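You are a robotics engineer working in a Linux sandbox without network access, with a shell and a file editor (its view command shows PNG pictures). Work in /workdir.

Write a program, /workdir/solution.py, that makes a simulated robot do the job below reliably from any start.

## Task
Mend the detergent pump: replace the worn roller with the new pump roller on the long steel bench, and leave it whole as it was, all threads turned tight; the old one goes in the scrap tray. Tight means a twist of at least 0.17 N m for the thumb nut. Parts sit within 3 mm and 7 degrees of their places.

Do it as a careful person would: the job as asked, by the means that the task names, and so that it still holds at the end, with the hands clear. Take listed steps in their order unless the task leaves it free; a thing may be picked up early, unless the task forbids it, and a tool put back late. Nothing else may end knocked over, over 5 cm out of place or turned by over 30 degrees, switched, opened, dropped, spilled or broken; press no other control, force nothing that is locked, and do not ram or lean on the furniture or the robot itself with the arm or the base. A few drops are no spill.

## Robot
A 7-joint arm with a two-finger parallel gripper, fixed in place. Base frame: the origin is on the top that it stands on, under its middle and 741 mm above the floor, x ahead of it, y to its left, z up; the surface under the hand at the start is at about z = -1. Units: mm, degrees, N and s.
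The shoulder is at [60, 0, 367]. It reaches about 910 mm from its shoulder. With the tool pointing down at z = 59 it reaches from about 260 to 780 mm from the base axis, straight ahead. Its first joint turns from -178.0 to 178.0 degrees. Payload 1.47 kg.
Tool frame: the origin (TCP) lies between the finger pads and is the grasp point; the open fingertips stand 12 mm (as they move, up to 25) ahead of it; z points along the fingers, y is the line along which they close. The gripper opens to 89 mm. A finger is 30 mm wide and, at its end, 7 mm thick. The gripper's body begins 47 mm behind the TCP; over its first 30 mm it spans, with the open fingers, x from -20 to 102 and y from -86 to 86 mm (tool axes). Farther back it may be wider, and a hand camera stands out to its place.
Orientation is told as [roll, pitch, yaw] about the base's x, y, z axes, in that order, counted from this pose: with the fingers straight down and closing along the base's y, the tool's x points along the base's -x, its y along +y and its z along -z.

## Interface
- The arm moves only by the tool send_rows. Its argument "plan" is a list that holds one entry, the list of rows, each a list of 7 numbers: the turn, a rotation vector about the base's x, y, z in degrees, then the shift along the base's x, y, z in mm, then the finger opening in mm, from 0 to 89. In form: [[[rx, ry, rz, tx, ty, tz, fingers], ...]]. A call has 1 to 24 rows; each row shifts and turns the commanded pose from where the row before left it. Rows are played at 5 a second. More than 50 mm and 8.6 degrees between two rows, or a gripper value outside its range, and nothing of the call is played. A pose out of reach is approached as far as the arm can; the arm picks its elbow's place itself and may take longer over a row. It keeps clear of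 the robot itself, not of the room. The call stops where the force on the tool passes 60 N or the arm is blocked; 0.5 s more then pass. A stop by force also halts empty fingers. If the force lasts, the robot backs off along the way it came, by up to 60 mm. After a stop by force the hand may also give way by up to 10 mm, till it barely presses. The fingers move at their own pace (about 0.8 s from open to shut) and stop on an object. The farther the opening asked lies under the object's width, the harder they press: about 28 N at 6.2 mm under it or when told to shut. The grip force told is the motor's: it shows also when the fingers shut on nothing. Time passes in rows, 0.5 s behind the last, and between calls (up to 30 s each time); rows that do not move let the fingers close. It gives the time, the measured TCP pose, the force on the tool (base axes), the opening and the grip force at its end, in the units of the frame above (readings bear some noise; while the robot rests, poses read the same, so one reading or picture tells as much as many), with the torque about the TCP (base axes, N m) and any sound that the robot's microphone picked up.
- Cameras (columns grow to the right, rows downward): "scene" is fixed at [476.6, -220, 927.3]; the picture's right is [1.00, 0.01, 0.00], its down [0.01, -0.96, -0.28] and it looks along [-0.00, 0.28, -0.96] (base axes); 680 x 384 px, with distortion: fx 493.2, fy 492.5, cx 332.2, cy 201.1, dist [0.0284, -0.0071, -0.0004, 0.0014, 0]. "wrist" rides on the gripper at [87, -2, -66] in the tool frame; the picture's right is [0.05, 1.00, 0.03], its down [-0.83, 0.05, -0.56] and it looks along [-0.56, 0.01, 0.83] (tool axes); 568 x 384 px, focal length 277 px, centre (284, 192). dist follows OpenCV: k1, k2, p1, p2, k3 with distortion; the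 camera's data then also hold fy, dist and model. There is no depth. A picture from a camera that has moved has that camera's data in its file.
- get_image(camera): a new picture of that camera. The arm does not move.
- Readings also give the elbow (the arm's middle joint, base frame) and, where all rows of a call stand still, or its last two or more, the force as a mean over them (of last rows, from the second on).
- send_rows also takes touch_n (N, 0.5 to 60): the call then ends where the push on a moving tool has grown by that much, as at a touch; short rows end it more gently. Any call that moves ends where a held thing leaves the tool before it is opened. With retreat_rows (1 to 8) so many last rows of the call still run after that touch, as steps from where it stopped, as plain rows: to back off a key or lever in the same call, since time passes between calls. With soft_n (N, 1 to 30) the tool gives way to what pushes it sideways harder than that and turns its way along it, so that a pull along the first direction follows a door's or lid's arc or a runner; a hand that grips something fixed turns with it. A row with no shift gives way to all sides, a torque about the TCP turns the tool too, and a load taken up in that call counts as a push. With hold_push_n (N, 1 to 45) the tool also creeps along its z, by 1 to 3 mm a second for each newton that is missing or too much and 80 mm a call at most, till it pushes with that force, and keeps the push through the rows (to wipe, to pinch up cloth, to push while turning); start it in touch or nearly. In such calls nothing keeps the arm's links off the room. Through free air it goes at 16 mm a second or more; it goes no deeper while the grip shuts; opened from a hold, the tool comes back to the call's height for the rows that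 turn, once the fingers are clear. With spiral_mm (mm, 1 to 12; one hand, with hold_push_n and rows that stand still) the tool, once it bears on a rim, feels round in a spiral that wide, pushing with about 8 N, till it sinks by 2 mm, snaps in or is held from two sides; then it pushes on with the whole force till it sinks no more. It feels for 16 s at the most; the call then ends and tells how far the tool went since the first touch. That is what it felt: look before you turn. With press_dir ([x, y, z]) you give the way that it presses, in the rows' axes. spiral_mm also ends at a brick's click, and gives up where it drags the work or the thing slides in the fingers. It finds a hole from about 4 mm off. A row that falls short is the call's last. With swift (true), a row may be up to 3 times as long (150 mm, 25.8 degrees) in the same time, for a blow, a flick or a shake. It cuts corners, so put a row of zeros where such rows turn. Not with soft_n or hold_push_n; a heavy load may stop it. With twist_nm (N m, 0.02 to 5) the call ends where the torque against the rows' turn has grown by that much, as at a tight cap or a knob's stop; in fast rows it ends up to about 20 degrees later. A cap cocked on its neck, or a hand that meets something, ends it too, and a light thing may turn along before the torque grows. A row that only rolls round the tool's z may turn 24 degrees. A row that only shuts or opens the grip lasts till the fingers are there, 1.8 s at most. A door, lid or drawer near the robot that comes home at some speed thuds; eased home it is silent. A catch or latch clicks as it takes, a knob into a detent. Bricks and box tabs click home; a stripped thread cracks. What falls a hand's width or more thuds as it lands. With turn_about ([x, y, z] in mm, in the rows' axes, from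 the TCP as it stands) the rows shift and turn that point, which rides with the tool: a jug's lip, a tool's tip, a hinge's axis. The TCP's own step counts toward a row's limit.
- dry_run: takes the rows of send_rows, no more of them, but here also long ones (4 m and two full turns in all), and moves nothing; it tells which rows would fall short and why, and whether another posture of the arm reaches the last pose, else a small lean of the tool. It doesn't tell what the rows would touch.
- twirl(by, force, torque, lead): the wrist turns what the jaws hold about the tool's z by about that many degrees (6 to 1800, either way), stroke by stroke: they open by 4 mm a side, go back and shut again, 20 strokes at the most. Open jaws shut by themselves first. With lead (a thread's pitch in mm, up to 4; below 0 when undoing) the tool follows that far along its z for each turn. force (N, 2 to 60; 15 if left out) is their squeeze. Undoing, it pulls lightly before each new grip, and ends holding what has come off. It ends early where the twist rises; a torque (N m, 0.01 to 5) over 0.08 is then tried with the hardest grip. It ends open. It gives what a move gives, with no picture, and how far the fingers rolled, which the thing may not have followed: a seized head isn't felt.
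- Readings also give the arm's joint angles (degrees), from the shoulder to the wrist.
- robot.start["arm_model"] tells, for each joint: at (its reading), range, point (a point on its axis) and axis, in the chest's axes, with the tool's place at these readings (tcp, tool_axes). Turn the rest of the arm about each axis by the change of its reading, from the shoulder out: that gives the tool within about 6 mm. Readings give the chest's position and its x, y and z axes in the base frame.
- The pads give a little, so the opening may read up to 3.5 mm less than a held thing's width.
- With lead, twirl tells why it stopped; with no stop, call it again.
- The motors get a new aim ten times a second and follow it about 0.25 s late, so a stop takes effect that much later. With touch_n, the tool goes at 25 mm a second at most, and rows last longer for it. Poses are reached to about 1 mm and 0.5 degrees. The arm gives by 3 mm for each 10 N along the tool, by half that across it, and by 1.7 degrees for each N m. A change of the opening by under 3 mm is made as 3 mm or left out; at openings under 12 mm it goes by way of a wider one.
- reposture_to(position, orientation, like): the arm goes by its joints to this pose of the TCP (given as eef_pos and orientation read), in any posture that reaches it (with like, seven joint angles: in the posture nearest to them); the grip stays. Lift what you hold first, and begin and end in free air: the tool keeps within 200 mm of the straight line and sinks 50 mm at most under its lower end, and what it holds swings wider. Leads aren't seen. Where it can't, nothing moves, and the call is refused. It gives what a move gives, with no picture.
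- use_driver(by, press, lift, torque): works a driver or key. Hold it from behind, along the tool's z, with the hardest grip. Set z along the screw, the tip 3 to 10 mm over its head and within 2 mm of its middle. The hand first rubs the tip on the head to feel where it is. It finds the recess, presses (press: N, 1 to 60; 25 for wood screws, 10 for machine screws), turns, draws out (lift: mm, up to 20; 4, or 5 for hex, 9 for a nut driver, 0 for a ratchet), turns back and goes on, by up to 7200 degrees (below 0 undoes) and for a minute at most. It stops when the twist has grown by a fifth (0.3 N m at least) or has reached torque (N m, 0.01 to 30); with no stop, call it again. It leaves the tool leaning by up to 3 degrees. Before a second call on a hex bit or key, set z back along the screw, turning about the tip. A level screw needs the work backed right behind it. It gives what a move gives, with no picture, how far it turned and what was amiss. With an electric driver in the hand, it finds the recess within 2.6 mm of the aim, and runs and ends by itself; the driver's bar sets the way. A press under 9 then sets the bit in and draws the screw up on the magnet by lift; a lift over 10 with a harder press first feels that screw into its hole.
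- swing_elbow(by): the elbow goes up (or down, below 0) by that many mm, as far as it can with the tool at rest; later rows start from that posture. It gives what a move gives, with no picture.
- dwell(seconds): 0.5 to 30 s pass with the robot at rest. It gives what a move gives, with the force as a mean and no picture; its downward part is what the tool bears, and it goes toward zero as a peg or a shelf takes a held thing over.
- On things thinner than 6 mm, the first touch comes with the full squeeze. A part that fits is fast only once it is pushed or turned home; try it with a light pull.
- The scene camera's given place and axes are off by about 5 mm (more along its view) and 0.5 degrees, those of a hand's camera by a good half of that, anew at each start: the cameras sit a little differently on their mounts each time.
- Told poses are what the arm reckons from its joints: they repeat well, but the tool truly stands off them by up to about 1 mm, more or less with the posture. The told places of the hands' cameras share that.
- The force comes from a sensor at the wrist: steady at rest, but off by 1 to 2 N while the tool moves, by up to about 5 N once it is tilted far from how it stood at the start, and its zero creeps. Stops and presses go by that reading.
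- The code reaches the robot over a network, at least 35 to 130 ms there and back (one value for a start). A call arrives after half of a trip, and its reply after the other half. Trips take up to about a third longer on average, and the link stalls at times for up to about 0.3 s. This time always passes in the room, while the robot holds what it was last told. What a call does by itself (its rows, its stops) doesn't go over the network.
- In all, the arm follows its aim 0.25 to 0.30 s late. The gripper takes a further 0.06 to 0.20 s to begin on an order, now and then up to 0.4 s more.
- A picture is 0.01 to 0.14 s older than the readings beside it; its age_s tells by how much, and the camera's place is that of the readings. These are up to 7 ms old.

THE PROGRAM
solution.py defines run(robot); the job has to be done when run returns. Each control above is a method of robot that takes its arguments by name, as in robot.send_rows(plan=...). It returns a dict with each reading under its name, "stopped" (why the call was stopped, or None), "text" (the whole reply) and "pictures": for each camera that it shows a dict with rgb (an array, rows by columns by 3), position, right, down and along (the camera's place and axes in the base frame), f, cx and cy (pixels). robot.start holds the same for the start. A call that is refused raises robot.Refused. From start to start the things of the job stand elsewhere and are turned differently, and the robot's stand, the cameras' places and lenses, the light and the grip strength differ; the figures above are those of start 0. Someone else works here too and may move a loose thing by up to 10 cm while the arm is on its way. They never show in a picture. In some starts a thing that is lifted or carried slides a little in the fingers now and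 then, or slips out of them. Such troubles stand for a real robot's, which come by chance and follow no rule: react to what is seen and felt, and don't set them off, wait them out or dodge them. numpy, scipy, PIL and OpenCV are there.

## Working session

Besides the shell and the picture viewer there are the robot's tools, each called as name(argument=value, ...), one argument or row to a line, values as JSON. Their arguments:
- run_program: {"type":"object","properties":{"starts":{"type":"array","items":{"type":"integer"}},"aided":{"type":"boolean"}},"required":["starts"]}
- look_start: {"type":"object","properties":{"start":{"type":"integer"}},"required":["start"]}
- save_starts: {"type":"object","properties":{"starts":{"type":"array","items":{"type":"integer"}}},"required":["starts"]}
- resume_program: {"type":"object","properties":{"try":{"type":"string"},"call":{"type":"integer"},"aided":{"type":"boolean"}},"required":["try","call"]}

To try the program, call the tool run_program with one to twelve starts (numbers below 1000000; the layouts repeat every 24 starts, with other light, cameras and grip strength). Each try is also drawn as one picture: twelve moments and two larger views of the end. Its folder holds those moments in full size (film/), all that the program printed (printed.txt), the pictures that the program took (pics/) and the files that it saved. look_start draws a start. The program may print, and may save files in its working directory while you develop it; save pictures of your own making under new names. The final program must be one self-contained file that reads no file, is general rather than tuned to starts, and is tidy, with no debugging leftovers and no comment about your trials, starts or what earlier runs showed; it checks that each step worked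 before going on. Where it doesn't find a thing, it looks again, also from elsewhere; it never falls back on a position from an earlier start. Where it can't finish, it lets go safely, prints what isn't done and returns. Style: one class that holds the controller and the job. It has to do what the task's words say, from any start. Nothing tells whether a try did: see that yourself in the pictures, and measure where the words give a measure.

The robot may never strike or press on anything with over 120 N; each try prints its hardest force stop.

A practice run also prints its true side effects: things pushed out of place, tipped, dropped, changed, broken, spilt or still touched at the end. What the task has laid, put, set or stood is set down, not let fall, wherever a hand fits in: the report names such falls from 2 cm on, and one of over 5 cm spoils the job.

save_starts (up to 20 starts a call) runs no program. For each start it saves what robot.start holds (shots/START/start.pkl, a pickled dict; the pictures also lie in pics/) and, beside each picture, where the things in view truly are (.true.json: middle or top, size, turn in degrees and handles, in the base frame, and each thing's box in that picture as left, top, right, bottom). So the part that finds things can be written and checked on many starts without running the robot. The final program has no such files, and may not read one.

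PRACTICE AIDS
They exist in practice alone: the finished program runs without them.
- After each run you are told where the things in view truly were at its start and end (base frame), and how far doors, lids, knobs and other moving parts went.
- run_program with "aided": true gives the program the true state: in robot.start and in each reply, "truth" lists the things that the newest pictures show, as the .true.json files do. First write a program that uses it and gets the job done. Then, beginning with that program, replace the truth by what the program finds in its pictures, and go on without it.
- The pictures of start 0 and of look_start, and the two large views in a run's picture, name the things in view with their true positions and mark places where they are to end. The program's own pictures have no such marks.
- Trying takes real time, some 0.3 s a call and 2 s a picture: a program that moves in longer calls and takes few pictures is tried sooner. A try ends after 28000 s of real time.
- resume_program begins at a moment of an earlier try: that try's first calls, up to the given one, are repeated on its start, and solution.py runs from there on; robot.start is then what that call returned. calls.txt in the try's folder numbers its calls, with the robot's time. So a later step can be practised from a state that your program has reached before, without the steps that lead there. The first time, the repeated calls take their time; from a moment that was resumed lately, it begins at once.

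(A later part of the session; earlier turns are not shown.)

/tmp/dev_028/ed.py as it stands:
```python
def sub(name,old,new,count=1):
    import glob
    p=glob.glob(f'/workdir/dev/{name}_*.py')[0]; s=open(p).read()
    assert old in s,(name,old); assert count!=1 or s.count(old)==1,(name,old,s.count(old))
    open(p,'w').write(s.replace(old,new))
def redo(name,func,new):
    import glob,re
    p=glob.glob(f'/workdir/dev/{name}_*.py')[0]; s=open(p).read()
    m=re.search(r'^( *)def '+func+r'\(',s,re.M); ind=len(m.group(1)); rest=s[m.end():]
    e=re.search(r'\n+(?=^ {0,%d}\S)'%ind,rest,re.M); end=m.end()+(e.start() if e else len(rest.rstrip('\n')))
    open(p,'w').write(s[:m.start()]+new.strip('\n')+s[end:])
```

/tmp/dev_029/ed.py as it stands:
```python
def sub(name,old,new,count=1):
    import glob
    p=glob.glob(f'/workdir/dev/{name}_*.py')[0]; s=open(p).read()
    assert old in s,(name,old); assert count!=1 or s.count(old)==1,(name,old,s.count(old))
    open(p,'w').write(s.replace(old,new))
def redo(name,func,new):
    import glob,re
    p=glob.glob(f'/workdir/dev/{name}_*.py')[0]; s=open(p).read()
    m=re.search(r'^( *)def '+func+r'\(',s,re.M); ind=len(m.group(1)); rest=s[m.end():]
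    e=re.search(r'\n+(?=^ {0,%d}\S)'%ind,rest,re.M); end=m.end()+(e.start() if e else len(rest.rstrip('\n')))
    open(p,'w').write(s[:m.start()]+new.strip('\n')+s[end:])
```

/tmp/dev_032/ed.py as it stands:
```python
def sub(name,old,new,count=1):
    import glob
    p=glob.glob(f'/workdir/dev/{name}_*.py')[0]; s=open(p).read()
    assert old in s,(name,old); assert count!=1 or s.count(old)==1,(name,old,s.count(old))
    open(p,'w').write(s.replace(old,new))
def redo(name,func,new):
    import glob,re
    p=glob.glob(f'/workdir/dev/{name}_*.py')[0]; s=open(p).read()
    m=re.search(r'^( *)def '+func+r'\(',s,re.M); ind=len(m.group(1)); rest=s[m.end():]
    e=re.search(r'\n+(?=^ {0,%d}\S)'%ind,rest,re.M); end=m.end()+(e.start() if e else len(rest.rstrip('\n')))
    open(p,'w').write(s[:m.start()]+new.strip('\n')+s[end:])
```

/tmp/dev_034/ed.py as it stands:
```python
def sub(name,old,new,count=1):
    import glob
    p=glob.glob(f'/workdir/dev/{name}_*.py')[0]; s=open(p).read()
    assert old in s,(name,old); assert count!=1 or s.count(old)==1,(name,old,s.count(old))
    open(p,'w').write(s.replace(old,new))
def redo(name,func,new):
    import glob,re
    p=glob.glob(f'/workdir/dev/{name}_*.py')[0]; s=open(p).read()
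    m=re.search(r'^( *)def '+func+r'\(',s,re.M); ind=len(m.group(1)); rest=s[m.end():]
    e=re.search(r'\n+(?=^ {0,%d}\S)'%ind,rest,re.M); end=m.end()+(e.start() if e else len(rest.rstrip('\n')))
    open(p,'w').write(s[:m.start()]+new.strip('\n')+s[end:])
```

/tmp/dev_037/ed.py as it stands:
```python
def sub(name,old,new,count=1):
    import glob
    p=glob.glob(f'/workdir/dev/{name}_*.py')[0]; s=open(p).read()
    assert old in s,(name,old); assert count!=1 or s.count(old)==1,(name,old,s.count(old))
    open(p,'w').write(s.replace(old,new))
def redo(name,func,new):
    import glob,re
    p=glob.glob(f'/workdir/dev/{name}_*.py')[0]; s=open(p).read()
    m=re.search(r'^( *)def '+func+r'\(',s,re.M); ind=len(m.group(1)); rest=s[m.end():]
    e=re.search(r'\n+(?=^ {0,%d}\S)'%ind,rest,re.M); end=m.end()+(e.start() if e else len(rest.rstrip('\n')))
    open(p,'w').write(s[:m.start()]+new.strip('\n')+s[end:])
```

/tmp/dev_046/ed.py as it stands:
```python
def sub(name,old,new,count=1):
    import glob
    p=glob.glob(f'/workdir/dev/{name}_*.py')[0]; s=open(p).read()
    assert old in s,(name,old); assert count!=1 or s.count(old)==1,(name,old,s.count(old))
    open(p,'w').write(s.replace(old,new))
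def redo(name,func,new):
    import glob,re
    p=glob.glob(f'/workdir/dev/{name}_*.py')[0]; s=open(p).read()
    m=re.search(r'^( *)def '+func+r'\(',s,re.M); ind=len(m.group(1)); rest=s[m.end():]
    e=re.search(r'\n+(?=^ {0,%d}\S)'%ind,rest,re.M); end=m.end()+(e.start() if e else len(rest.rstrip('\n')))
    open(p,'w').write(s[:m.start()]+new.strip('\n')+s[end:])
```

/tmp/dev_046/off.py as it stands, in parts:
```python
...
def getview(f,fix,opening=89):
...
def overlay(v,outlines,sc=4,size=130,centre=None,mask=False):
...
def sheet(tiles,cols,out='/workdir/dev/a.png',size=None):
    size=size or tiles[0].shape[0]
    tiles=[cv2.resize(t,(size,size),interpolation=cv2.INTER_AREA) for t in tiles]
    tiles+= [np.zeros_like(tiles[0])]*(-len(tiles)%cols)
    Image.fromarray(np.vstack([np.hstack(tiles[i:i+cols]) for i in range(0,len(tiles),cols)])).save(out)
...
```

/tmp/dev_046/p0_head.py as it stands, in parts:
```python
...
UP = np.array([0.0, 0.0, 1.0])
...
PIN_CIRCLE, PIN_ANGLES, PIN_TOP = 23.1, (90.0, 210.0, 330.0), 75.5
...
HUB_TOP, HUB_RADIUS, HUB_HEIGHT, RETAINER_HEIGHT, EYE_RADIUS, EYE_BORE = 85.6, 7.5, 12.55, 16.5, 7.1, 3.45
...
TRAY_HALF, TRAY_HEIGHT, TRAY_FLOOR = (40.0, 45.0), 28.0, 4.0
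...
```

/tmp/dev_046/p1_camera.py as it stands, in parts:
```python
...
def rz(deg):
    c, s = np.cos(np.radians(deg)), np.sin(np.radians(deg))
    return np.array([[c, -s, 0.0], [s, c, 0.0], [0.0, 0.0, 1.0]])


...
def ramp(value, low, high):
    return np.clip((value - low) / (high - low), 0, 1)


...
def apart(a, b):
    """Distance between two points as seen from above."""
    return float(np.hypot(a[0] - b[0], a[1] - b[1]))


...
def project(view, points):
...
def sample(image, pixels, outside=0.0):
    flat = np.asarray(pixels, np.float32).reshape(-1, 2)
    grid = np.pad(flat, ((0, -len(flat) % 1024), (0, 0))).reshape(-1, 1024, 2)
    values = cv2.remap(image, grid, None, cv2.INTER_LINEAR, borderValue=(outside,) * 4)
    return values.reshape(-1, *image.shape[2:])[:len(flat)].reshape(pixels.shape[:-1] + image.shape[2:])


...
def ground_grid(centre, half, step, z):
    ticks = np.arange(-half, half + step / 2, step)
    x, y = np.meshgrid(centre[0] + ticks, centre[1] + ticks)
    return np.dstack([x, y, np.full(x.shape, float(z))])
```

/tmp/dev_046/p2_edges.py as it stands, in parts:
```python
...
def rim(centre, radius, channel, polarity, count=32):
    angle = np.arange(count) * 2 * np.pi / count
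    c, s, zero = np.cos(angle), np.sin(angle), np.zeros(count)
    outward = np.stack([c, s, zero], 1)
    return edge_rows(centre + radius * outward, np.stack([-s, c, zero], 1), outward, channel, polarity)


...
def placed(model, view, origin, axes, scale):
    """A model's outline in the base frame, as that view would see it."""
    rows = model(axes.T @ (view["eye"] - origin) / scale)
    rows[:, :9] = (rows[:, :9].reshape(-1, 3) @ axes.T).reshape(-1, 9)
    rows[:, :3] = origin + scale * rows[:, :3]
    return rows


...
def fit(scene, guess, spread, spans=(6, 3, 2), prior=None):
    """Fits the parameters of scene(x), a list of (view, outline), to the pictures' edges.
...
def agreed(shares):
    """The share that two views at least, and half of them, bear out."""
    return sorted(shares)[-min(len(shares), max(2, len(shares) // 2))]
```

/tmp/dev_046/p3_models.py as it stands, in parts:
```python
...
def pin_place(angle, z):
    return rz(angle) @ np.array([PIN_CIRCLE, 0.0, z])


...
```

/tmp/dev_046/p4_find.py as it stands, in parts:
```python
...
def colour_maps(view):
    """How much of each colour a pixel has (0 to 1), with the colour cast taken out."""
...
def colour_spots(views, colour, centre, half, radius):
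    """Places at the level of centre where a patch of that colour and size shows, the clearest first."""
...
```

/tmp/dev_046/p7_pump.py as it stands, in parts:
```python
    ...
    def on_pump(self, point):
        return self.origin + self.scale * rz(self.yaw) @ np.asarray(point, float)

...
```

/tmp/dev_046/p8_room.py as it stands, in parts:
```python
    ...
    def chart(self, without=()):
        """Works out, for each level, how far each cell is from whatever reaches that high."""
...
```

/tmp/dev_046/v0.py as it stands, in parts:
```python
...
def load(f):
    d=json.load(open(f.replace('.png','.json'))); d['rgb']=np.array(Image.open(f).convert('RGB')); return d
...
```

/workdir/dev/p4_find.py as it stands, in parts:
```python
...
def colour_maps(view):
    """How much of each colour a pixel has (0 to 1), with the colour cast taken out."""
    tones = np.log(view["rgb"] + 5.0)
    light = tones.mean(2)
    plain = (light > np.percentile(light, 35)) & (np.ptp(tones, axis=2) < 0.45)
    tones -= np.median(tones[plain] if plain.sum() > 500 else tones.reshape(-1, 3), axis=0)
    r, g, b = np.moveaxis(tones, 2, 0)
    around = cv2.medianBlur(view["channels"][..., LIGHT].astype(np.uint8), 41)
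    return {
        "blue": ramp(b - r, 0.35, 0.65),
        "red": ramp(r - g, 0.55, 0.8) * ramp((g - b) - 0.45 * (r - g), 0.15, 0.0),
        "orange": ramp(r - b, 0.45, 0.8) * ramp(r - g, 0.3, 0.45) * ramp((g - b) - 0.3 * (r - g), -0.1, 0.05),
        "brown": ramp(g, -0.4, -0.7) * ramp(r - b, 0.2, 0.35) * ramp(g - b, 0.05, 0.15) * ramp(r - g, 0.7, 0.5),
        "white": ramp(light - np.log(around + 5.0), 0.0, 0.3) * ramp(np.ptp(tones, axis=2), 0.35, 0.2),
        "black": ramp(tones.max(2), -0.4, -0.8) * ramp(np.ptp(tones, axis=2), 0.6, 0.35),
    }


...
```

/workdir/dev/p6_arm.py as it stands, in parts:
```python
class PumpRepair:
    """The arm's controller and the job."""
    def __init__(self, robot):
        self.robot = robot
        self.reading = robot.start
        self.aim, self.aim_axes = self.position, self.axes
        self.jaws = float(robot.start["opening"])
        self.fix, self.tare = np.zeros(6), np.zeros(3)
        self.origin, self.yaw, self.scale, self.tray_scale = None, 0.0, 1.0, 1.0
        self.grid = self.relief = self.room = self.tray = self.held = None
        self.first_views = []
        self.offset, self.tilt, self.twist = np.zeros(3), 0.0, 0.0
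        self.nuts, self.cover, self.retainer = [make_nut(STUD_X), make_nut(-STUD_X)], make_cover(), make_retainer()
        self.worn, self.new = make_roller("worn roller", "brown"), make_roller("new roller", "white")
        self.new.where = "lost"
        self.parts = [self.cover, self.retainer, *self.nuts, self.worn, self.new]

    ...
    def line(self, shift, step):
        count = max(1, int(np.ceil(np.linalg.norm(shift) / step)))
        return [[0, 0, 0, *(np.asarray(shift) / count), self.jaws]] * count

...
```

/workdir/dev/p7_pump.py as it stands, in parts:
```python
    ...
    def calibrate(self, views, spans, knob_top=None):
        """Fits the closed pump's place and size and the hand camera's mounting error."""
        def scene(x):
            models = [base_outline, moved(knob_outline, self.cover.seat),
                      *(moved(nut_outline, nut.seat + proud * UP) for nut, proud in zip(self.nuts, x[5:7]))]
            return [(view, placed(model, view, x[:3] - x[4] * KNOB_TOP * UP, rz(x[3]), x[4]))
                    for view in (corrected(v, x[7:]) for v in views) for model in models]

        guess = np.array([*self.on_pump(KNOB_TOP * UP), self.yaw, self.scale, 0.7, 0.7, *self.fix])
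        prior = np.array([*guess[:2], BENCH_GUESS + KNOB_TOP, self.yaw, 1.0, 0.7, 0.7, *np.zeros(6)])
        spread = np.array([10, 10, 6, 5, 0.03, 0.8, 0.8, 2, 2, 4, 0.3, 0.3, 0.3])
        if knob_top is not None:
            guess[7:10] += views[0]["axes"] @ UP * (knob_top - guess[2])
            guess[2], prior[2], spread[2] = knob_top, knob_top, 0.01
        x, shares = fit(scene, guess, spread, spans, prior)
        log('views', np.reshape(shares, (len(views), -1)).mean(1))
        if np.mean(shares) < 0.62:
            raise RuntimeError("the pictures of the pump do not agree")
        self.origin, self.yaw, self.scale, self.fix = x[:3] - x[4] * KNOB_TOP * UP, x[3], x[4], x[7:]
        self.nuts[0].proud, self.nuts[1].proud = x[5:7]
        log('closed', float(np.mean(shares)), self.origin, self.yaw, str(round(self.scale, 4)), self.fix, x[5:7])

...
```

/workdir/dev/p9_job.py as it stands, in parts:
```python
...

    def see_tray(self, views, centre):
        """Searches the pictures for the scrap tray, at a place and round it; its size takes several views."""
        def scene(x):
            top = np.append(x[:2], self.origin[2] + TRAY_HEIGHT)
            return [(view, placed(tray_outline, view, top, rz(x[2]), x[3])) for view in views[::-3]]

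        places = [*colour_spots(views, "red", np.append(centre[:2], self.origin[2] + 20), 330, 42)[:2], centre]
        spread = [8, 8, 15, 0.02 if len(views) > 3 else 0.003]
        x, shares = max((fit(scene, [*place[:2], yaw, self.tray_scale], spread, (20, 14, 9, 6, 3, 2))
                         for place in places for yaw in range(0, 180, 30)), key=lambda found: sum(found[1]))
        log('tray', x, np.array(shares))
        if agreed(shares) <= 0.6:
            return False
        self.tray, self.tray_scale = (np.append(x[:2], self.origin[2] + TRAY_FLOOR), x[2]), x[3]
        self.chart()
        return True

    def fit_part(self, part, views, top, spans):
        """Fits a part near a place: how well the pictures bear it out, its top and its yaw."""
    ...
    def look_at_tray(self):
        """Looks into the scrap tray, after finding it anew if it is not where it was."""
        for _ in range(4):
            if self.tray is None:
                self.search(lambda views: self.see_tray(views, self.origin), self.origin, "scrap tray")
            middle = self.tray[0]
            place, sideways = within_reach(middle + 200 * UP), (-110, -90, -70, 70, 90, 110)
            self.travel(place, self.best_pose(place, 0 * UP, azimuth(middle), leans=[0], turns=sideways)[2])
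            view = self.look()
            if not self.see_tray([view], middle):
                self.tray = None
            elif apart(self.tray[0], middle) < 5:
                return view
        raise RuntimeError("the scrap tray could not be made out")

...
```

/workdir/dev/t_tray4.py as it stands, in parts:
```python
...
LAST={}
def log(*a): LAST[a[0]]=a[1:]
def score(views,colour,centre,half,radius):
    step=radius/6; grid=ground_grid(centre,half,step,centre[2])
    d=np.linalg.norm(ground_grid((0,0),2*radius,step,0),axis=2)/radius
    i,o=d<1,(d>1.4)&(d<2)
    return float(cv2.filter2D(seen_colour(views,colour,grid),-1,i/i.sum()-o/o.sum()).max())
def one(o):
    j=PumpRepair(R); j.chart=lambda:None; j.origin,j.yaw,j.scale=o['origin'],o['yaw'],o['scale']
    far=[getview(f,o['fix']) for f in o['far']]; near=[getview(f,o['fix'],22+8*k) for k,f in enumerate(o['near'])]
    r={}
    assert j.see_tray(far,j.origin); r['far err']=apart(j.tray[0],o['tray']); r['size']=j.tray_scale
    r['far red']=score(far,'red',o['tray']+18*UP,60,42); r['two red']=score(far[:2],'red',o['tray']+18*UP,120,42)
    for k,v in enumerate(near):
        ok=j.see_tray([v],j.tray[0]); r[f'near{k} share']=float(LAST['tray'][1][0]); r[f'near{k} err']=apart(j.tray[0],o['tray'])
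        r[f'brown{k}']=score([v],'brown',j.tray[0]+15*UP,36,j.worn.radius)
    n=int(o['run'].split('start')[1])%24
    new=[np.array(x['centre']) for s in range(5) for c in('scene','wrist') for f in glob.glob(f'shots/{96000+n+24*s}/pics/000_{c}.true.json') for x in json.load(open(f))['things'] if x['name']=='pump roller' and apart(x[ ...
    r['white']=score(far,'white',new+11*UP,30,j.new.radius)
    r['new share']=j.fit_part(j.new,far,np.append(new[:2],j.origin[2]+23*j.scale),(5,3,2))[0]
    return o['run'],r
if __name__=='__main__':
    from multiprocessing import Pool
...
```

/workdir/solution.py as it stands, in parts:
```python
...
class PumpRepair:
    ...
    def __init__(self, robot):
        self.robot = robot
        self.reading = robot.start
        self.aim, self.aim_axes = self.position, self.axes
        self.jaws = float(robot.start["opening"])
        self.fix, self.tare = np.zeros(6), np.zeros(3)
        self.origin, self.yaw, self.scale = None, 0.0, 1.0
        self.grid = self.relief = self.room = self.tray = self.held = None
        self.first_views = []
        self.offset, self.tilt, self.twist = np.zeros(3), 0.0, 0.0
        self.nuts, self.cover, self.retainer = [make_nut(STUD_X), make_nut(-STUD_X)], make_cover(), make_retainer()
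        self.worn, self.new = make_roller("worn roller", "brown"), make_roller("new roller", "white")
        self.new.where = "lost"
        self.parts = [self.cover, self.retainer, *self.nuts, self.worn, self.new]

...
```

```bash
cd /workdir && cat > dev/t_tray5.py <<'EOF'
exec(open('/workdir/dev/t_tray4.py').read().split("def one")[0])
O={o['run']:o for o in pickle.load(open('dev/trays.pkl','rb'))}
tiles=[]
for run,k in (('037_start48005',0),('047_start72007',0),('028_start66',1),('028_start62',1),('046_start48017',0),('046_start48019',0),('046_start48020',0),('026_start45',0)):
    o=O[run]; j=PumpRepair(R); j.chart=lambda:None; j.origin,j.yaw,j.scale=o['origin'],o['yaw'],o['scale']
    j.see_tray([getview(f,o['fix']) for f in o['far']],j.origin); v=getview(o['near'][k],o['fix'],22); j.see_tray([v],j.tray[0]); x=LAST['tray'][0]
    print(run,[f[-13:] for f in o['near']],x.round(3),LAST['tray'][1],o['origin'].round(1),o['tray'])
    tiles.append(overlay(v,[placed(tray_outline,v,np.append(x[:2],j.origin[2]+28),rz(x[2]),x[3])],2,180))
sheet(tiles,4)
EOF
python3 dev/t_tray5.py
```

```text
037_start48005 ['256_wrist.png', '267_wrist.png'] [ 262.274 -719.779   83.925    1.022] [0.49090909] [ 316.6 -568.3  -10.2] [ 261. -721.   -5.]
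047_start72007 ['236_wrist.png', '249_wrist.png'] [ 622.799 -482.088   54.163    1.011] [0.64285714] [ 534.5 -349.4  -10.1] [ 624. -483.   -5.]
028_start66 ['253_wrist.png', '256_wrist.png'] [ 590.615 -536.559   -0.808    1.009] [0.75] [ 498.1 -389.4  -10.8] [ 593. -536.   -4.]
028_start62 ['235_wrist.png', '246_wrist.png'] [408.019 497.743  36.467   1.003] [1.] [276.8 402.7 -11.6] [408. 498.  -4.]
046_start48017 ['269_wrist.png', '279_wrist.png'] [326.268 634.326  34.714   1.004] [1.] [246.2 496.5  -8.1] [327. 634.   1.]
046_start48019 ['249_wrist.png'] [368.015 684.527 112.318   1.009] [0.875] [273.1 554.6  -4.6] [369. 684.  -3.]
046_start48020 ['255_wrist.png'] [426.277 186.816  28.372   1.001] [1.] [258.6 237.   -3.9] [426. 187.  -1.]
026_start45 ['364_wrist.png'] [295.947 551.329   0.      1.001] [0.] [162.7 474.   -4.2] [297. 551.   2.]
```

View /workdir/dev/a.png

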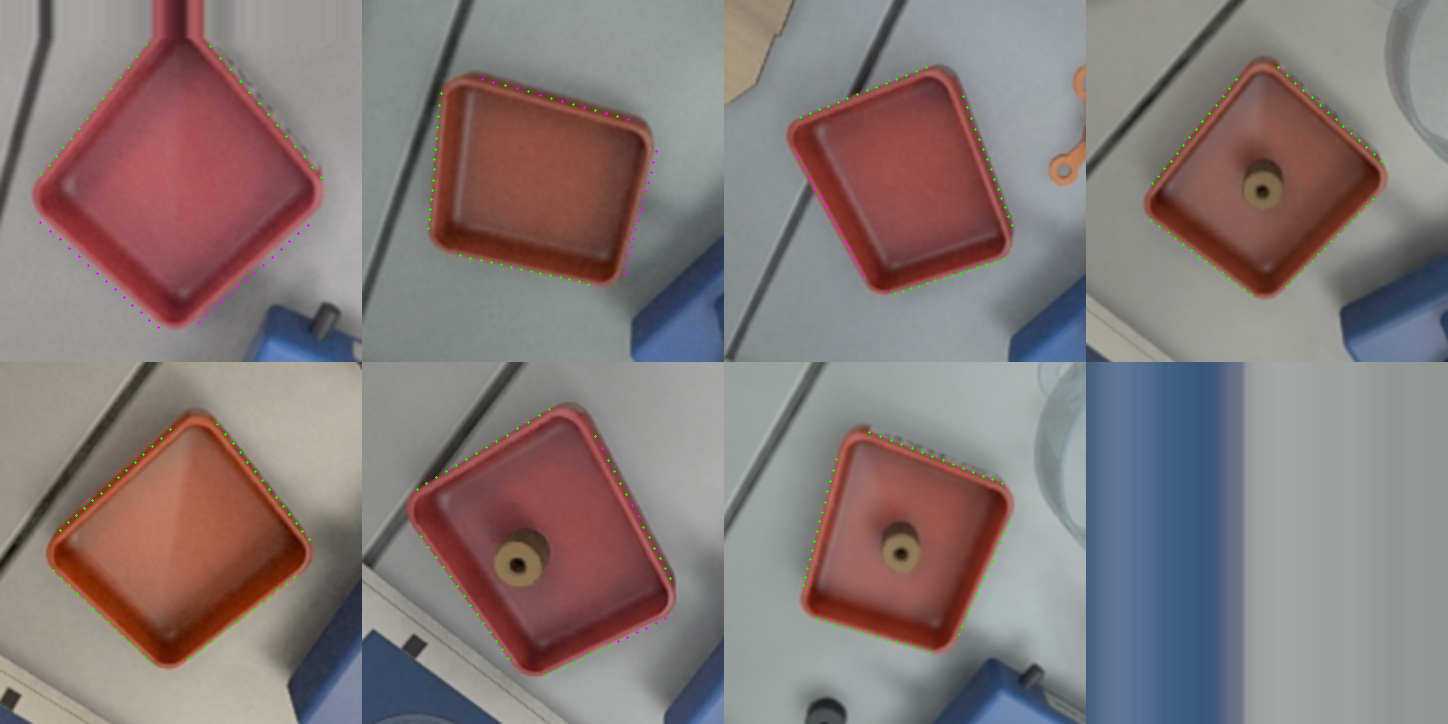

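```bash
cd /workdir && sed -n '/^def roller_outline/,/^def tray_outline/p' dev/p3_models.py; sed -n '/^def make_roller/,/^def /p' dev/p3_models.py; cat > dev/t_col.py <<'EOF'
exec(open('/workdir/dev/t_tray4.py').read().split("def one")[0])
def tones(v):
    t=np.log(v['rgb']+5); l=t.mean(2); plain=(l>np.percentile(l,35))&(np.ptp(t,axis=2)<.45)
    return t-np.median(t[plain] if plain.sum()>500 else t.reshape(-1,3),axis=0)
def col(v,pts):
    r,g,b=np.median(sample(tones(v),project(v,pts)),0); return r-g,g-b,g
def one(o):
    r={}; far=[getview(f,o['fix']) for f in o['far'][3:9]]
    r['tray']=np.median([col(v,rim(o['tray']+20*UP,22,0,0)[:,:3]) for v in far],0)
    P=o['origin']+o['scale']*np.array([[x,y,43] for x in(-60,-50,50,60) for y in (-50,-40,40)])@rz(o['yaw']).T
    r['pump']=np.median([col(v,P) for v in far],0)
    if o['near']:
        j=PumpRepair(R); j.origin,j.yaw,j.scale=o['origin'],o['yaw'],o['scale']; v=getview(o['near'][-1],o['fix'],30)
        tops=ground_grid(o['tray'],12,6,o['tray'][2]+23*j.scale).reshape(-1,3)
        s,top,_=max((j.fit_part(j.worn,[v],t,(5,3,2)) for t in tops),key=lambda f:f[0]); r['share']=s
        if s>.6: r['worn']=np.array(col(v,rim(top,6.5,0,0)[:,:3]))
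    return o['run'],r
if __name__=='__main__':
    from multiprocessing import Pool
    with Pool(2) as p: res=p.map(one,pickle.load(open('dev/trays.pkl','rb')),1)
    print(sorted((round(float(r['share']),2),n[:3]+'_'+n[9:]) for n,r in res if 'share' in r)[:14])
    im=np.full((700,900,3),255,np.uint8); X=lambda a,b:(int(250+a*350),int(400-b*350))
    for t in np.arange(-1,2,.25):
        cv2.line(im,X(t,-2),X(t,2),(220,)*3); cv2.line(im,X(-2,t),X(2,t),(220,)*3); cv2.putText(im,f'{t:g}',X(t,0),0,.4,0); cv2.putText(im,f'{t:g}',X(0,t),0,.4,0)
    for k,c in (('tray',(255,0,0)),('pump',(0,0,255)),('worn',(0,120,0))):
        a=np.array([r[k] for n,r in res if k in r]); print(k,len(a),a.min(0).round(2),np.median(a,0).round(2),a.max(0).round(2))
        for p in a: cv2.circle(im,X(*p[:2]),3,c,-1)
    cv2.line(im,X(.675,-1),X(.675,.075+.45*.675),(255,0,0)); cv2.line(im,X(.675,.075+.45*.675),X(2,.975),(255,0,0))
    cv2.polylines(im,[np.array([X(.6,2),X(.6,.1),X(.175,.1),X(-.5,.775)])],False,(0,120,0))
    Image.fromarray(im).save('dev/a.png')
EOF
OMP_NUM_THREADS=1 OPENBLAS_NUM_THREADS=1 timeout 570 python3 dev/t_col.py
```

```text
def roller_outline(eye):
    return np.vstack([drum(ROLLER_RADIUS, ROLLER_HEIGHT - 1.3, 0.1, eye, LIGHT, 0),
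                      rim(0 * UP, ROLLER_BORE, LIGHT, -1, 16)])


def upturned_nut_outline(eye):
    step = NUT_HEIGHT - NUT_HEAD
    head = moved(lambda at: drum(NUT_RADIUS, NUT_HEAD, 0.95, at, LIGHT, -1), -step * UP)
    return np.vstack([head(eye), drum(NUT_COLLAR, step, 0.5, eye, FAINT, 0), rim(0 * UP, NUT_BORE, LIGHT, -1, 16)])


def lying_outline(drums, polarity, tip):
    """A stack of cylinders (radius, from, to), the uppermost first, tipped over towards x by that angle."""
    axes = rotation([0, tip, 0])

    def outline(eye):
        eye, rows = axes.T @ eye, []
        for index, (radius, low, high) in enumerate(drums):
            rows.append(flanks(high * UP, radius, high - low, eye, LIGHT, polarity, int((high - low) / 2)))
            for end, way in ((low, -1), (high, 1))[:1 if index else 2]:
                ring = rim((end - 0.3 * way) * UP, radius - 0.5, LIGHT, polarity)
                ring[:, 11] = (np.sum((eye - ring[:, :3]) * ring[:, 6:9], 1) > 0) != (way * (eye[2] - end) > 0)
                ring[:, 8] = way
                rows.append(ring)
        rows = np.vstack(rows)
        rows[:, :9] = (rows[:, :9].reshape(-1, 3) @ axes.T).reshape(-1, 9)
        return rows
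    return outline


def tray_outline(eye):
def make_roller(name, colour):
    lying = lying_outline([(ROLLER_RADIUS, -ROLLER_HEIGHT / 2, ROLLER_HEIGHT / 2)], 0, 90)
    return make_part(name, roller_outline, colour, ROLLER_RADIUS, ROLLER_HEIGHT, None,
                     PIN_TOP + ROLLER_HEIGHT - ROLLER_TOP, falls=[make_fall(lying, ROLLER_RADIUS, 90, 180)])


def make_cover():
[(0.0, '026_45'), (0.0, '026_48'), (0.09, '047_48023'), (0.14, '028_66'), (0.19, '037_48009'), (0.73, '031_24021'), (0.74, '037_48001'), (0.75, '037_48011'), (0.76, '047_72000'), (0.77, '037_48005'), (0.8, '028_70'), (0.81, '028_53'), (0.81, '028_68'), (0.82, '027_57')]
tray 91 [ 0.68 -0.19 -1.19] [ 0.82  0.02 -0.94] [ 0.98  0.42 -0.77]
pump 91 [-0.42 -0.5  -0.55] [-0.32 -0.41 -0.42] [-0.22 -0.29 -0.31]
worn 63 [ 0.17  0.21 -0.73] [ 0.28  0.36 -0.51] [ 0.38  0.61 -0.33]
```

View /workdir/dev/a.png

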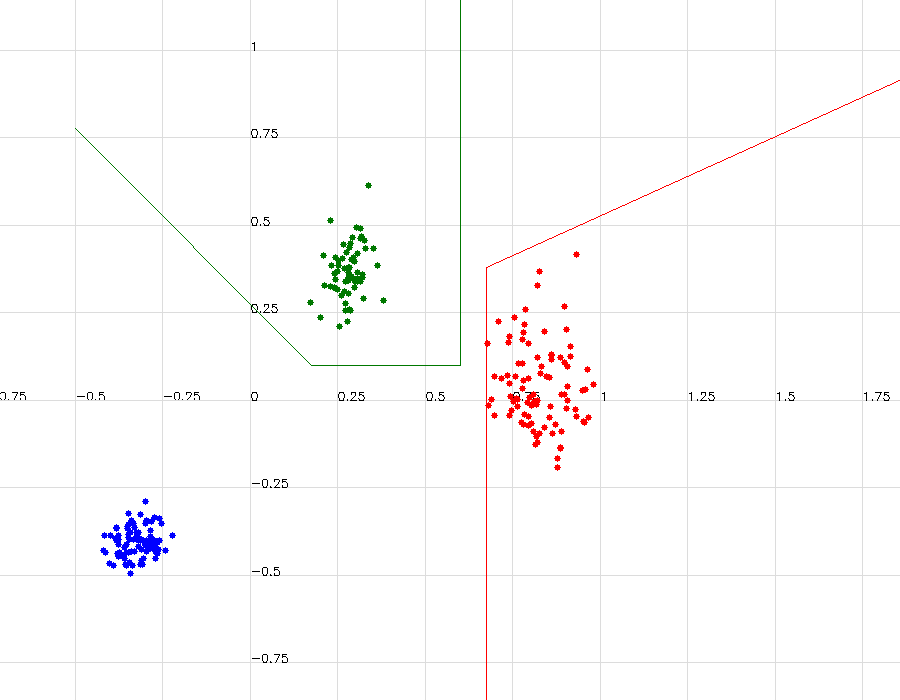

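```bash
cd /workdir && python3 - <<'EOF'
exec(open('/workdir/dev/ed.py').read())
redo('p9','see_tray','''
    def see_tray(self, views, centre):
        """Searches the pictures for the scrap tray, at a place and round it."""
        def scene(x):
            top = np.append(x[:2], self.origin[2] + TRAY_HEIGHT)
            return [(view, placed(tray_outline, view, top, rz(x[2]), x[3])) for view in views[::-3]]

        places = [*colour_spots(views, "red", np.append(centre[:2], self.origin[2] + 20), 330, 42)[:3], centre]
        fits = [fit(scene, [*place[:2], yaw, 1], [8, 8, 15, 0.02], (20, 14, 9, 6, 3, 2))
                for place in places for yaw in range(0, 180, 30)]
        x, shares = max(fits, key=lambda found: np.mean(found[1]) - 4 * abs(found[0][3] - 1))
        log('tray', x, np.array(shares))
        if agreed(shares) <= 0.6:
            return False
        self.tray = np.append(x[:2], self.origin[2] + TRAY_FLOOR), x[2]
        self.chart()
        return True
''')
sub('p6','self.origin, self.yaw, self.scale, self.tray_scale = None, 0.0, 1.0, 1.0','self.origin, self.yaw, self.scale = None, 0.0, 1.0')
sub('p9','elif apart(self.tray[0], middle) < 5:','elif apart(self.tray[0], middle) < 12:')
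sub('p4','''"red": ramp(r - g, 0.55, 0.8) * ramp((g - b) - 0.45 * (r - g), 0.15, 0.0),''','''"red": ramp(r - g, 0.42, 0.6) * ramp((g - b) - 0.6 * (r - g), 0.2, 0.05),''')
sub('p4','''"brown": ramp(g, -0.4, -0.7) * ramp(r - b, 0.2, 0.35) * ramp(g - b, 0.05, 0.15) * ramp(r - g, 0.7, 0.5),''','''"brown": ramp(g, -0.25, -0.5) * ramp(r - b, 0.2, 0.35) * ramp((g - b) - 0.6 * (r - g), -0.06, 0.04)
        * ramp(r - g, 0.6, 0.45),''')
EOF
sed -i "s/; r\['size'\]=j.tray_scale//" dev/t_tray4.py
sed -i "s/r\[f'brown{k}'\]=score/r['brown full' if k==len(near)-1 else 'brown empty']=score/" dev/t_tray4.py
OMP_NUM_THREADS=1 OPENBLAS_NUM_THREADS=1 timeout 570 python3 dev/t_tray4.py
```

```text
brown empty 64 [(0.0, '027_start44'), (0.0, '027_start50'), (0.0, '027_start52'), (0.0, '027_start54')] 0.0 [(0.0, '047_start72011'), (0.01, '027_start57'), (0.03, '046_start48017')]
brown full 68 [(0.0, '026_start45'), (0.0, '026_start48'), (0.0, '028_start66'), (0.0, '047_start48023')] 0.92 [(0.97, '046_start48003'), (0.97, '046_start48012'), (0.99, '047_start72007')]
far err 91 [(0.12, '028_start53'), (0.15, '027_start54'), (0.17, '031_start24017'), (0.2, '026_start40')] 0.98 [(1.83, '045_start96007'), (1.85, '031_start24018'), (2.34, '046_start48003')]
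far red 91 [(0.77, '031_start24015'), (0.78, '027_start52'), (0.78, '031_start24020'), (0.78, '037_start48007')] 0.82 [(0.89, '027_start50'), (0.9, '031_start24018'), (0.9, '047_start48022')]
near0 err 68 [(0.12, '031_start24021'), (0.14, '028_start70'), (0.17, '031_start24015'), (0.17, '037_start48006')] 0.77 [(1.82, '046_start48018'), (2.44, '031_start24018'), (2.64, '028_start66')]
near0 share 68 [(0.0, '026_start45'), (0.0, '026_start48'), (0.75, '027_start55'), (0.75, '028_start66')] 1.0 [(1.0, '047_start72009'), (1.0, '047_start72010'), (1.0, '047_start72011')]
near1 err 64 [(0.07, '031_start24015'), (0.09, '031_start24016'), (0.17, '047_start48022'), (0.21, '028_start53')] 0.78 [(1.79, '046_start48018'), (2.4, '031_start24018'), (2.75, '028_start66')]
near1 share 64 [(0.75, '027_start55'), (0.75, '028_start66'), (0.75, '028_start67'), (0.75, '030_start79')] 1.0 [(1.0, '047_start72006'), (1.0, '047_start72010'), (1.0, '047_start72011')]
new share 91 [(0.88, '027_start57'), (0.89, '026_start40'), (0.89, '026_start41'), (0.89, '028_start68')] 0.96 [(0.97, '047_start72000'), (0.97, '047_start72006'), (0.97, '047_start72007')]
two red 91 [(0.01, '027_start44'), (0.01, '031_start24016'), (0.01, '045_start96064'), (0.22, '026_start40')] 0.99 [(1.0, '047_start72006'), (1.0, '047_start72008'), (1.0, '047_start72010')]
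white 91 [(0.45, '027_start50'), (0.47, '027_start55'), (0.56, '030_start79'), (0.57, '045_start96024')] 0.77 [(0.88, '045_start96119'), (0.9, '046_start48020'), (0.96, '037_start48001')]
```

```bash
cd /workdir && python3 dev/t_ext.py | tail -n +25; cat > dev/t_col2.py <<'EOF'
exec(open('/workdir/dev/t_col.py').read().split("def one(o)")[0])
def one(o):
    j=PumpRepair(R); j.origin,j.yaw,j.scale=o['origin'],o['yaw'],o['scale']; r={}
    fs=sorted(glob.glob(f"/workdir/runs/{o['run']}/pics/*_wrist.png"),key=lambda f:int(f.split('/')[-1].split('_')[0]))
    far=[getview(f,o['fix']) for f in o['far'][3:9]]
    r['black']=min(np.median([np.mean(sample(colour_maps(v)['black'],project(v,rim(j.on_pump(p.seat),6,0,0)[:,:3]))) for v in far]) for p in (*j.nuts,j.cover))
    r['blackspot']=min(score(far[:2],'black',j.on_pump(p.seat),30,p.radius) for p in (*j.nuts,j.cover))
    best=(0,)
    for f in fs[22:34]:
        v=getview(f,o['fix'],40)
        x,(s,)=fit(lambda x:[(v,placed(retainer_outline,v,x[:3],rz(x[3]),j.scale))],[*j.on_pump(j.retainer.seat),j.yaw],[3,3,3,2],(14,9,5,3,2))
        best=max(best,(s,x,v),key=lambda b:b[0])
    if best[0]>.7:
        _,x,v=best; pts=np.array([x[:3]+rz(x[3])@pin_place(a,-HUB_HEIGHT)*[k,k,1] for a in PIN_ANGLES for k in (.55,.65,.75)])
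        r['orange']=np.mean(sample(colour_maps(v)['orange'],project(v,pts))); r['rg'],r['gb'],_=col(v,pts)
    return o['run'],r
if __name__=='__main__':
    from multiprocessing import Pool
    with Pool(2) as p: res=p.map(one,pickle.load(open('dev/trays.pkl','rb')),1)
    for k in sorted({k for _,r in res for k in r}):
        a=sorted((round(float(r[k]),2),n) for n,r in res if k in r); print(k,len(a),a[:4],a[len(a)//2][0],a[-2:])
EOF
OMP_NUM_THREADS=1 OPENBLAS_NUM_THREADS=1 timeout 400 python3 dev/t_col2.py
```

```text
black 91 [(0.33, '046_start48017'), (0.36, '031_start24021'), (0.42, '046_start48021'), (0.43, '031_start24018')] 0.74 [(0.99, '027_start55'), (0.99, '037_start48005')]
blackspot 91 [(0.68, '037_start48007'), (0.75, '031_start24021'), (0.76, '026_start42'), (0.76, '028_start65')] 0.8 [(0.86, '046_start48020'), (0.87, '027_start44')]
gb 78 [(0.0, '035_start43'), (0.0, '035_start47'), (0.0, '035_start51'), (0.0, '035_start56')] 0.34 [(0.57, '027_start57'), (0.62, '047_start72009')]
orange 78 [(0.0, '035_start43'), (0.0, '035_start47'), (0.0, '035_start51'), (0.0, '035_start56')] 0.93 [(1.0, '047_start72009'), (1.0, '047_start72011')]
rg 78 [(0.0, '035_start43'), (0.0, '035_start47'), (0.0, '035_start51'), (0.0, '035_start56')] 0.5 [(0.64, '028_start65'), (0.69, '047_start72009')]
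```

```bash
cd /workdir && sed -i "s/for n,r in res if k in r); print(k,len(a),a\[:4\]/for n,r in res if k in r and r.get('rg',1)>0.05); print(k,len(a),a[:5]/" dev/t_col2.py && OMP_NUM_THREADS=1 OPENBLAS_NUM_THREADS=1 timeout 400 python3 dev/t_col2.py | tail -3
python3 - <<'EOF'
import glob,re,collections,numpy as np
D=collections.defaultdict(list)
for f in glob.glob('/workdir/runs/0[234]*/log.txt'):
    run=f.split('/')[-2]
    if int(run[:3])<26: continue
    for l in open(f):
        m=re.match(r'(over|in place|grip) ([a-z ]+) (?:\[[^\]]*\] )?([\d.]+)',l)
        if m: D[m.group(1)+' '+m.group(2)].append((float(m.group(3)),run[:3]+'_'+run[9:]))
        m=re.match(r'closed ([\d.]+)',l)
        if m: D['closed'].append((float(m.group(1)),run[:3]+'_'+run[9:]))
for k,a in sorted(D.items()):
    a.sort(); print(k,len(a),'p5',a[len(a)//20][0],'med',a[len(a)//2][0],a[:6])
EOF
```

```text
gb 74 [(0.13, '046_start48003'), (0.16, '031_start24014'), (0.17, '046_start48018'), (0.18, '031_start24018'), (0.18, '031_start24021')] 0.35 [(0.57, '027_start57'), (0.62, '047_start72009')]
orange 74 [(0.35, '046_start48003'), (0.37, '031_start24014'), (0.4, '031_start24018'), (0.42, '031_start24021'), (0.42, '037_start48000')] 0.94 [(1.0, '047_start72009'), (1.0, '047_start72011')]
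rg 74 [(0.38, '047_start72007'), (0.39, '031_start24018'), (0.39, '037_start48000'), (0.41, '031_start24015'), (0.41, '031_start24021')] 0.5 [(0.64, '028_start65'), (0.69, '047_start72009')]
closed 219 p5 0.79 med 0.87 [(0.77, '027_44'), (0.77, '027_44'), (0.78, '026_41'), (0.78, '026_41'), (0.78, '033_44'), (0.78, '033_44')]
grip cover 118 p5 0.66 med 0.78 [(0.17, '030_76'), (0.41, '028_60'), (0.46, '028_60'), (0.52, '028_60'), (0.65, '028_64'), (0.66, '030_76')]
grip new roller 151 p5 0.67 med 0.84 [(0.6, '033_53'), (0.61, '034_81'), (0.62, '033_52'), (0.63, '030_76'), (0.66, '027_57'), (0.67, '027_53')]
grip retainer 163 p5 0.61 med 0.75 [(0.42, '027_44'), (0.56, '027_57'), (0.57, '026_41'), (0.57, '027_57'), (0.58, '027_44'), (0.59, '027_44')]
grip thumb nut 323 p5 0.62 med 0.81 [(0.31, '028_60'), (0.48, '028_60'), (0.48, '033_60'), (0.5, '026_36'), (0.53, '027_57'), (0.53, '028_53')]
grip worn roller 48 p5 0.48 med 0.65 [(0.44, '030_76'), (0.45, '027_52'), (0.48, '027_54'), (0.49, '026_36'), (0.49, '027_51'), (0.49, '027_59')]
in place cover 37 p5 0.74 med 0.78 [(0.73, '026_36'), (0.74, '030_76'), (0.75, '026_41'), (0.75, '026_45'), (0.75, '027_52'), (0.75, '027_59')]
in place new roller 36 p5 0.75 med 0.82 [(0.73, '027_59'), (0.75, '027_52'), (0.77, '026_42'), (0.77, '027_55'), (0.77, '027_56'), (0.77, '028_60')]
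in place retainer 36 p5 0.79 med 0.85 [(0.78, '027_52'), (0.79, '030_76'), (0.8, '027_51'), (0.8, '027_55'), (0.8, '027_56'), (0.8, '028_61')]
over cover 29 p5 0.78 med 0.86 [(0.49, '030_76'), (0.78, '028_63'), (0.8, '027_59'), (0.8, '030_79'), (0.81, '028_64'), (0.81, '030_76')]
over new roller 84 p5 0.71 med 0.86 [(0.0, '032_24012'), (0.0, '035_59'), (0.24, '035_56'), (0.69, '034_81'), (0.71, '027_61'), (0.73, '033_60')]
over retainer 27 p5 0.77 med 0.82 [(0.77, '027_59'), (0.77, '028_61'), (0.78, '027_52'), (0.78, '027_53'), (0.78, '027_55'), (0.78, '030_79')]
over thumb nut 121 p5 0.52 med 0.99 [(0.01, '027_50'), (0.01, '027_56'), (0.03, '028_63'), (0.03, '033_60'), (0.38, '035_36'), (0.47, '033_53')]
```

```bash
cd /workdir && python3 - <<'EOF'
exec(open('/workdir/dev/ed.py').read())
sub('p4','''"orange": ramp(r - b, 0.45, 0.8) * ramp(r - g, 0.3, 0.45) * ramp((g - b) - 0.3 * (r - g), -0.1, 0.05),''','''"orange": ramp(r - b, 0.35, 0.6) * ramp(r - g, 0.25, 0.38) * ramp(g - b, -0.02, 0.1),''')
sub('p4','''ramp((g - b) - 0.6 * (r - g), 0.2, 0.05),''','''ramp(yellow, 0.2, 0.05),''')
sub('p4','''ramp((g - b) - 0.6 * (r - g), -0.06, 0.04)
        * ramp(r - g, 0.6, 0.45),''','''ramp(yellow, -0.06, 0.04) * ramp(r - g, 0.6, 0.45),''')
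sub('p4','''    r, g, b = np.moveaxis(tones, 2, 0)
''','''    r, g, b = np.moveaxis(tones, 2, 0)
    yellow = (g - b) - 0.6 * (r - g)
''')
sub('p7','np.mean(shares) < 0.62','np.mean(shares) < 0.57')
EOF
grep -n "colour_maps\|seen_colour\|\.colour" dev/p[5-9]*.py | cut -c1-170
cat > dev/t_col3.py <<'EOF'
exec(open('/workdir/dev/t_col.py').read().split("def one(o)")[0])
def one(o):
    j=PumpRepair(R); j.origin,j.yaw,j.scale=o['origin'],o['yaw'],o['scale']; r={}
    far=[getview(f,o['fix']) for f in o['far']]
    for p in (j.retainer,j.worn):
        vs=far[6:8]; spots=colour_spots(vs,p.colour,j.origin+p.height*UP,280,p.radius)
        r['12th '+p.colour]=score(vs,p.colour,spots[11],2*p.radius,p.radius) if len(spots)>11 else 0
    if o['near']:
        v=getview(o['near'][-1],o['fix'],30); p=j.retainer
        for k,s in enumerate(colour_spots([v],'orange',j.origin+p.height*UP,280,p.radius)[:12]):
            if j.fit_part(p,[v],s,(5,3,2))[0]>.7: r['rank']=k; r['orange score']=score([v],'orange',s,15,p.radius); break
    return o['run'],r
if __name__=='__main__':
    from multiprocessing import Pool
    with Pool(2) as p: res=p.map(one,pickle.load(open('dev/trays.pkl','rb')),1)
    for k in sorted({k for _,r in res for k in r}):
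        a=sorted((round(float(r[k]),2),n) for n,r in res if k in r); print(k,len(a),a[:3],a[len(a)//2][0],a[-3:])
EOF
OMP_NUM_THREADS=1 OPENBLAS_NUM_THREADS=1 timeout 560 python3 dev/t_col3.py
```

```text
dev/p9_job.py:59:            for spot in colour_spots(views, part.colour, middle, half, part.radius)[:12]:
dev/p9_job.py:363:        log('in tray', [spot - self.tray[0] for spot in colour_spots([view], part.colour, self.tray[0] + 15 * UP, 36, part.radius)])
dev/p9_job.py:364:        return bool(colour_spots([view], part.colour, self.tray[0] + 15 * UP, 36, part.radius))
12th brown 91 [(0.0, '026_start4'), (0.0, '026_start40'), (0.0, '026_start41')] 0.0 [(0.28, '028_start68'), (0.31, '026_start49'), (0.38, '046_start48020')]
12th orange 91 [(0.0, '026_start4'), (0.0, '026_start42'), (0.0, '026_start45')] 0.19 [(0.36, '047_start72006'), (0.4, '037_start48001'), (0.4, '045_start96007')]
orange score 31 [(0.51, '046_start48016'), (0.56, '046_start48017'), (0.58, '028_start64')] 0.66 [(0.76, '046_start48014'), (0.78, '028_start62'), (0.8, '031_start24017')]
rank 31 [(0.0, '027_start52'), (0.0, '028_start65'), (0.0, '028_start66')] 2.0 [(5.0, '028_start64'), (5.0, '037_start48010'), (7.0, '046_start48016')]
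```

```bash
cd /workdir && python3 - <<'EOF'
exec(open('/workdir/dev/ed.py').read())
sub('p4','ramp(g - b, -0.02, 0.1),','ramp((g - b) - 0.3 * (r - g), -0.1, 0.02),')
EOF
OMP_NUM_THREADS=1 OPENBLAS_NUM_THREADS=1 timeout 560 python3 dev/t_col3.py; cat dev/p5_map.py; sed -n '/def map_bench/,/^    def /p' dev/p8_room.py
```

```text
12th brown 91 [(0.0, '026_start4'), (0.0, '026_start40'), (0.0, '026_start41')] 0.0 [(0.28, '028_start68'), (0.31, '026_start49'), (0.38, '046_start48020')]
12th orange 91 [(0.0, '026_start4'), (0.0, '026_start40'), (0.0, '026_start41')] 0.0 [(0.3, '046_start48021'), (0.31, '031_start24013'), (0.31, '037_start48007')]
orange score 31 [(0.51, '046_start48016'), (0.56, '046_start48017'), (0.58, '028_start64')] 0.66 [(0.76, '046_start48014'), (0.78, '028_start62'), (0.8, '031_start24017')]
rank 31 [(0.0, '027_start52'), (0.0, '028_start65'), (0.0, '028_start66')] 2.0 [(4.0, '037_start48010'), (4.0, '047_start72010'), (5.0, '047_start72011')]


# ---------------------------------------------------------------- what stands on the bench

def edge_field(view):
    """For each pixel the doubled compass direction that its edge would have if it were level."""
    tones = cv2.GaussianBlur(np.log(view["rgb"] + 20), (0, 0), 0.8)
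    gx, gy = cv2.Sobel(tones, -1, 1, 0, scale=1 / 8), cv2.Sobel(tones, -1, 0, 1, scale=1 / 8)
    strongest = np.hypot(gx, gy).argmax(2)[..., None]
    gx, gy = (np.take_along_axis(g, strongest, 2)[..., 0] for g in (gx, gy))
    x, y = np.moveaxis((np.dstack(np.indices(gx.shape)[::-1]) - view["centre"]) / view["focal"], 2, 0)
    normal = np.dstack([gx, gy, -gx * x - gy * y]) @ view["axes"]
    angle = 2 * np.arctan2(normal[..., 1], normal[..., 0])
    grain = np.percentile(np.hypot(gx, gy), 30)
    weight = ramp(np.hypot(gx, gy), 2 * grain, 3 * grain + 0.008)
    field = cv2.GaussianBlur(np.dstack([weight * np.cos(angle), weight * np.sin(angle)]), (0, 0), 0.8)
    seen = cv2.dilate(view["hidden"], np.ones((15, 15))) == 0
    return (np.dstack([field, np.ones(seen.shape)]) * seen[..., None]).astype(np.float32)


def grid_to_picture(view, grid, height):
    lens = np.eye(3)
    lens[:2] = np.column_stack([np.diag(view["focal"]), view["centre"]])
    corner = grid[0, 0] + height * UP - view["eye"]
    return lens @ view["axes"] @ np.column_stack([grid[0, 1] - grid[0, 0], grid[1, 0] - grid[0, 0], corner])


def relief(views, grid):
    """Above each cell of the bench the highest edge on which the views agree; BARE for none."""
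    def gathered(images, warps):
        return sum(cv2.warpPerspective(image, warp, grid.shape[:2], flags=cv2.INTER_LINEAR | cv2.WARP_INVERSE_MAP)
                   for image, warp in zip(images, warps))

    fields = [edge_field(view) for view in views]
    best = [np.zeros(field.shape[:2], np.float32) for field in fields]
    layers = []
    for level in np.arange(0.0, 295.0, 5.0):
        warps = [grid_to_picture(view, grid, level) for view in views]
        along, across, count = np.moveaxis(gathered(fields, warps), 2, 0)
        agreement = np.hypot(along, across) / (count + 1.5)
        layers.append((level, warps, agreement, count))
        for image, warp in zip(best, warps):
            np.maximum(image, cv2.warpPerspective(agreement, warp, image.shape[::-1]), out=image)
    best = [cv2.dilate(image, np.ones((3, 3))) * field[..., 2] for image, field in zip(best, fields)]
    heights = np.full(grid.shape[:2], BARE)
    for level, warps, agreement, count in layers:
        hit = (agreement > 0.48) & (count > 3.5) & (agreement * count > 0.86 * gathered(best, warps))
        labels = ndimage.label(hit, np.ones((3, 3)))[0]
        heights[hit & (np.bincount(labels.ravel())[labels] >= 4)] = level
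    for level in (45, 130):
        labels = ndimage.label(ndimage.binary_dilation(heights > level, iterations=2))[0] * (heights > level)
        heights[(labels > 0) & (np.bincount(labels.ravel())[labels] < 25)] = BARE
    return heights
    def map_bench(self, views):
        self.grid = ground_grid(self.origin, 420, CELL, self.origin[2])
        self.relief = relief([corrected(view, self.fix) for view in views], self.grid)
        self.relief[self.pump_cells(12)] = BARE
        self.chart()

    def chart(self, without=()):
```

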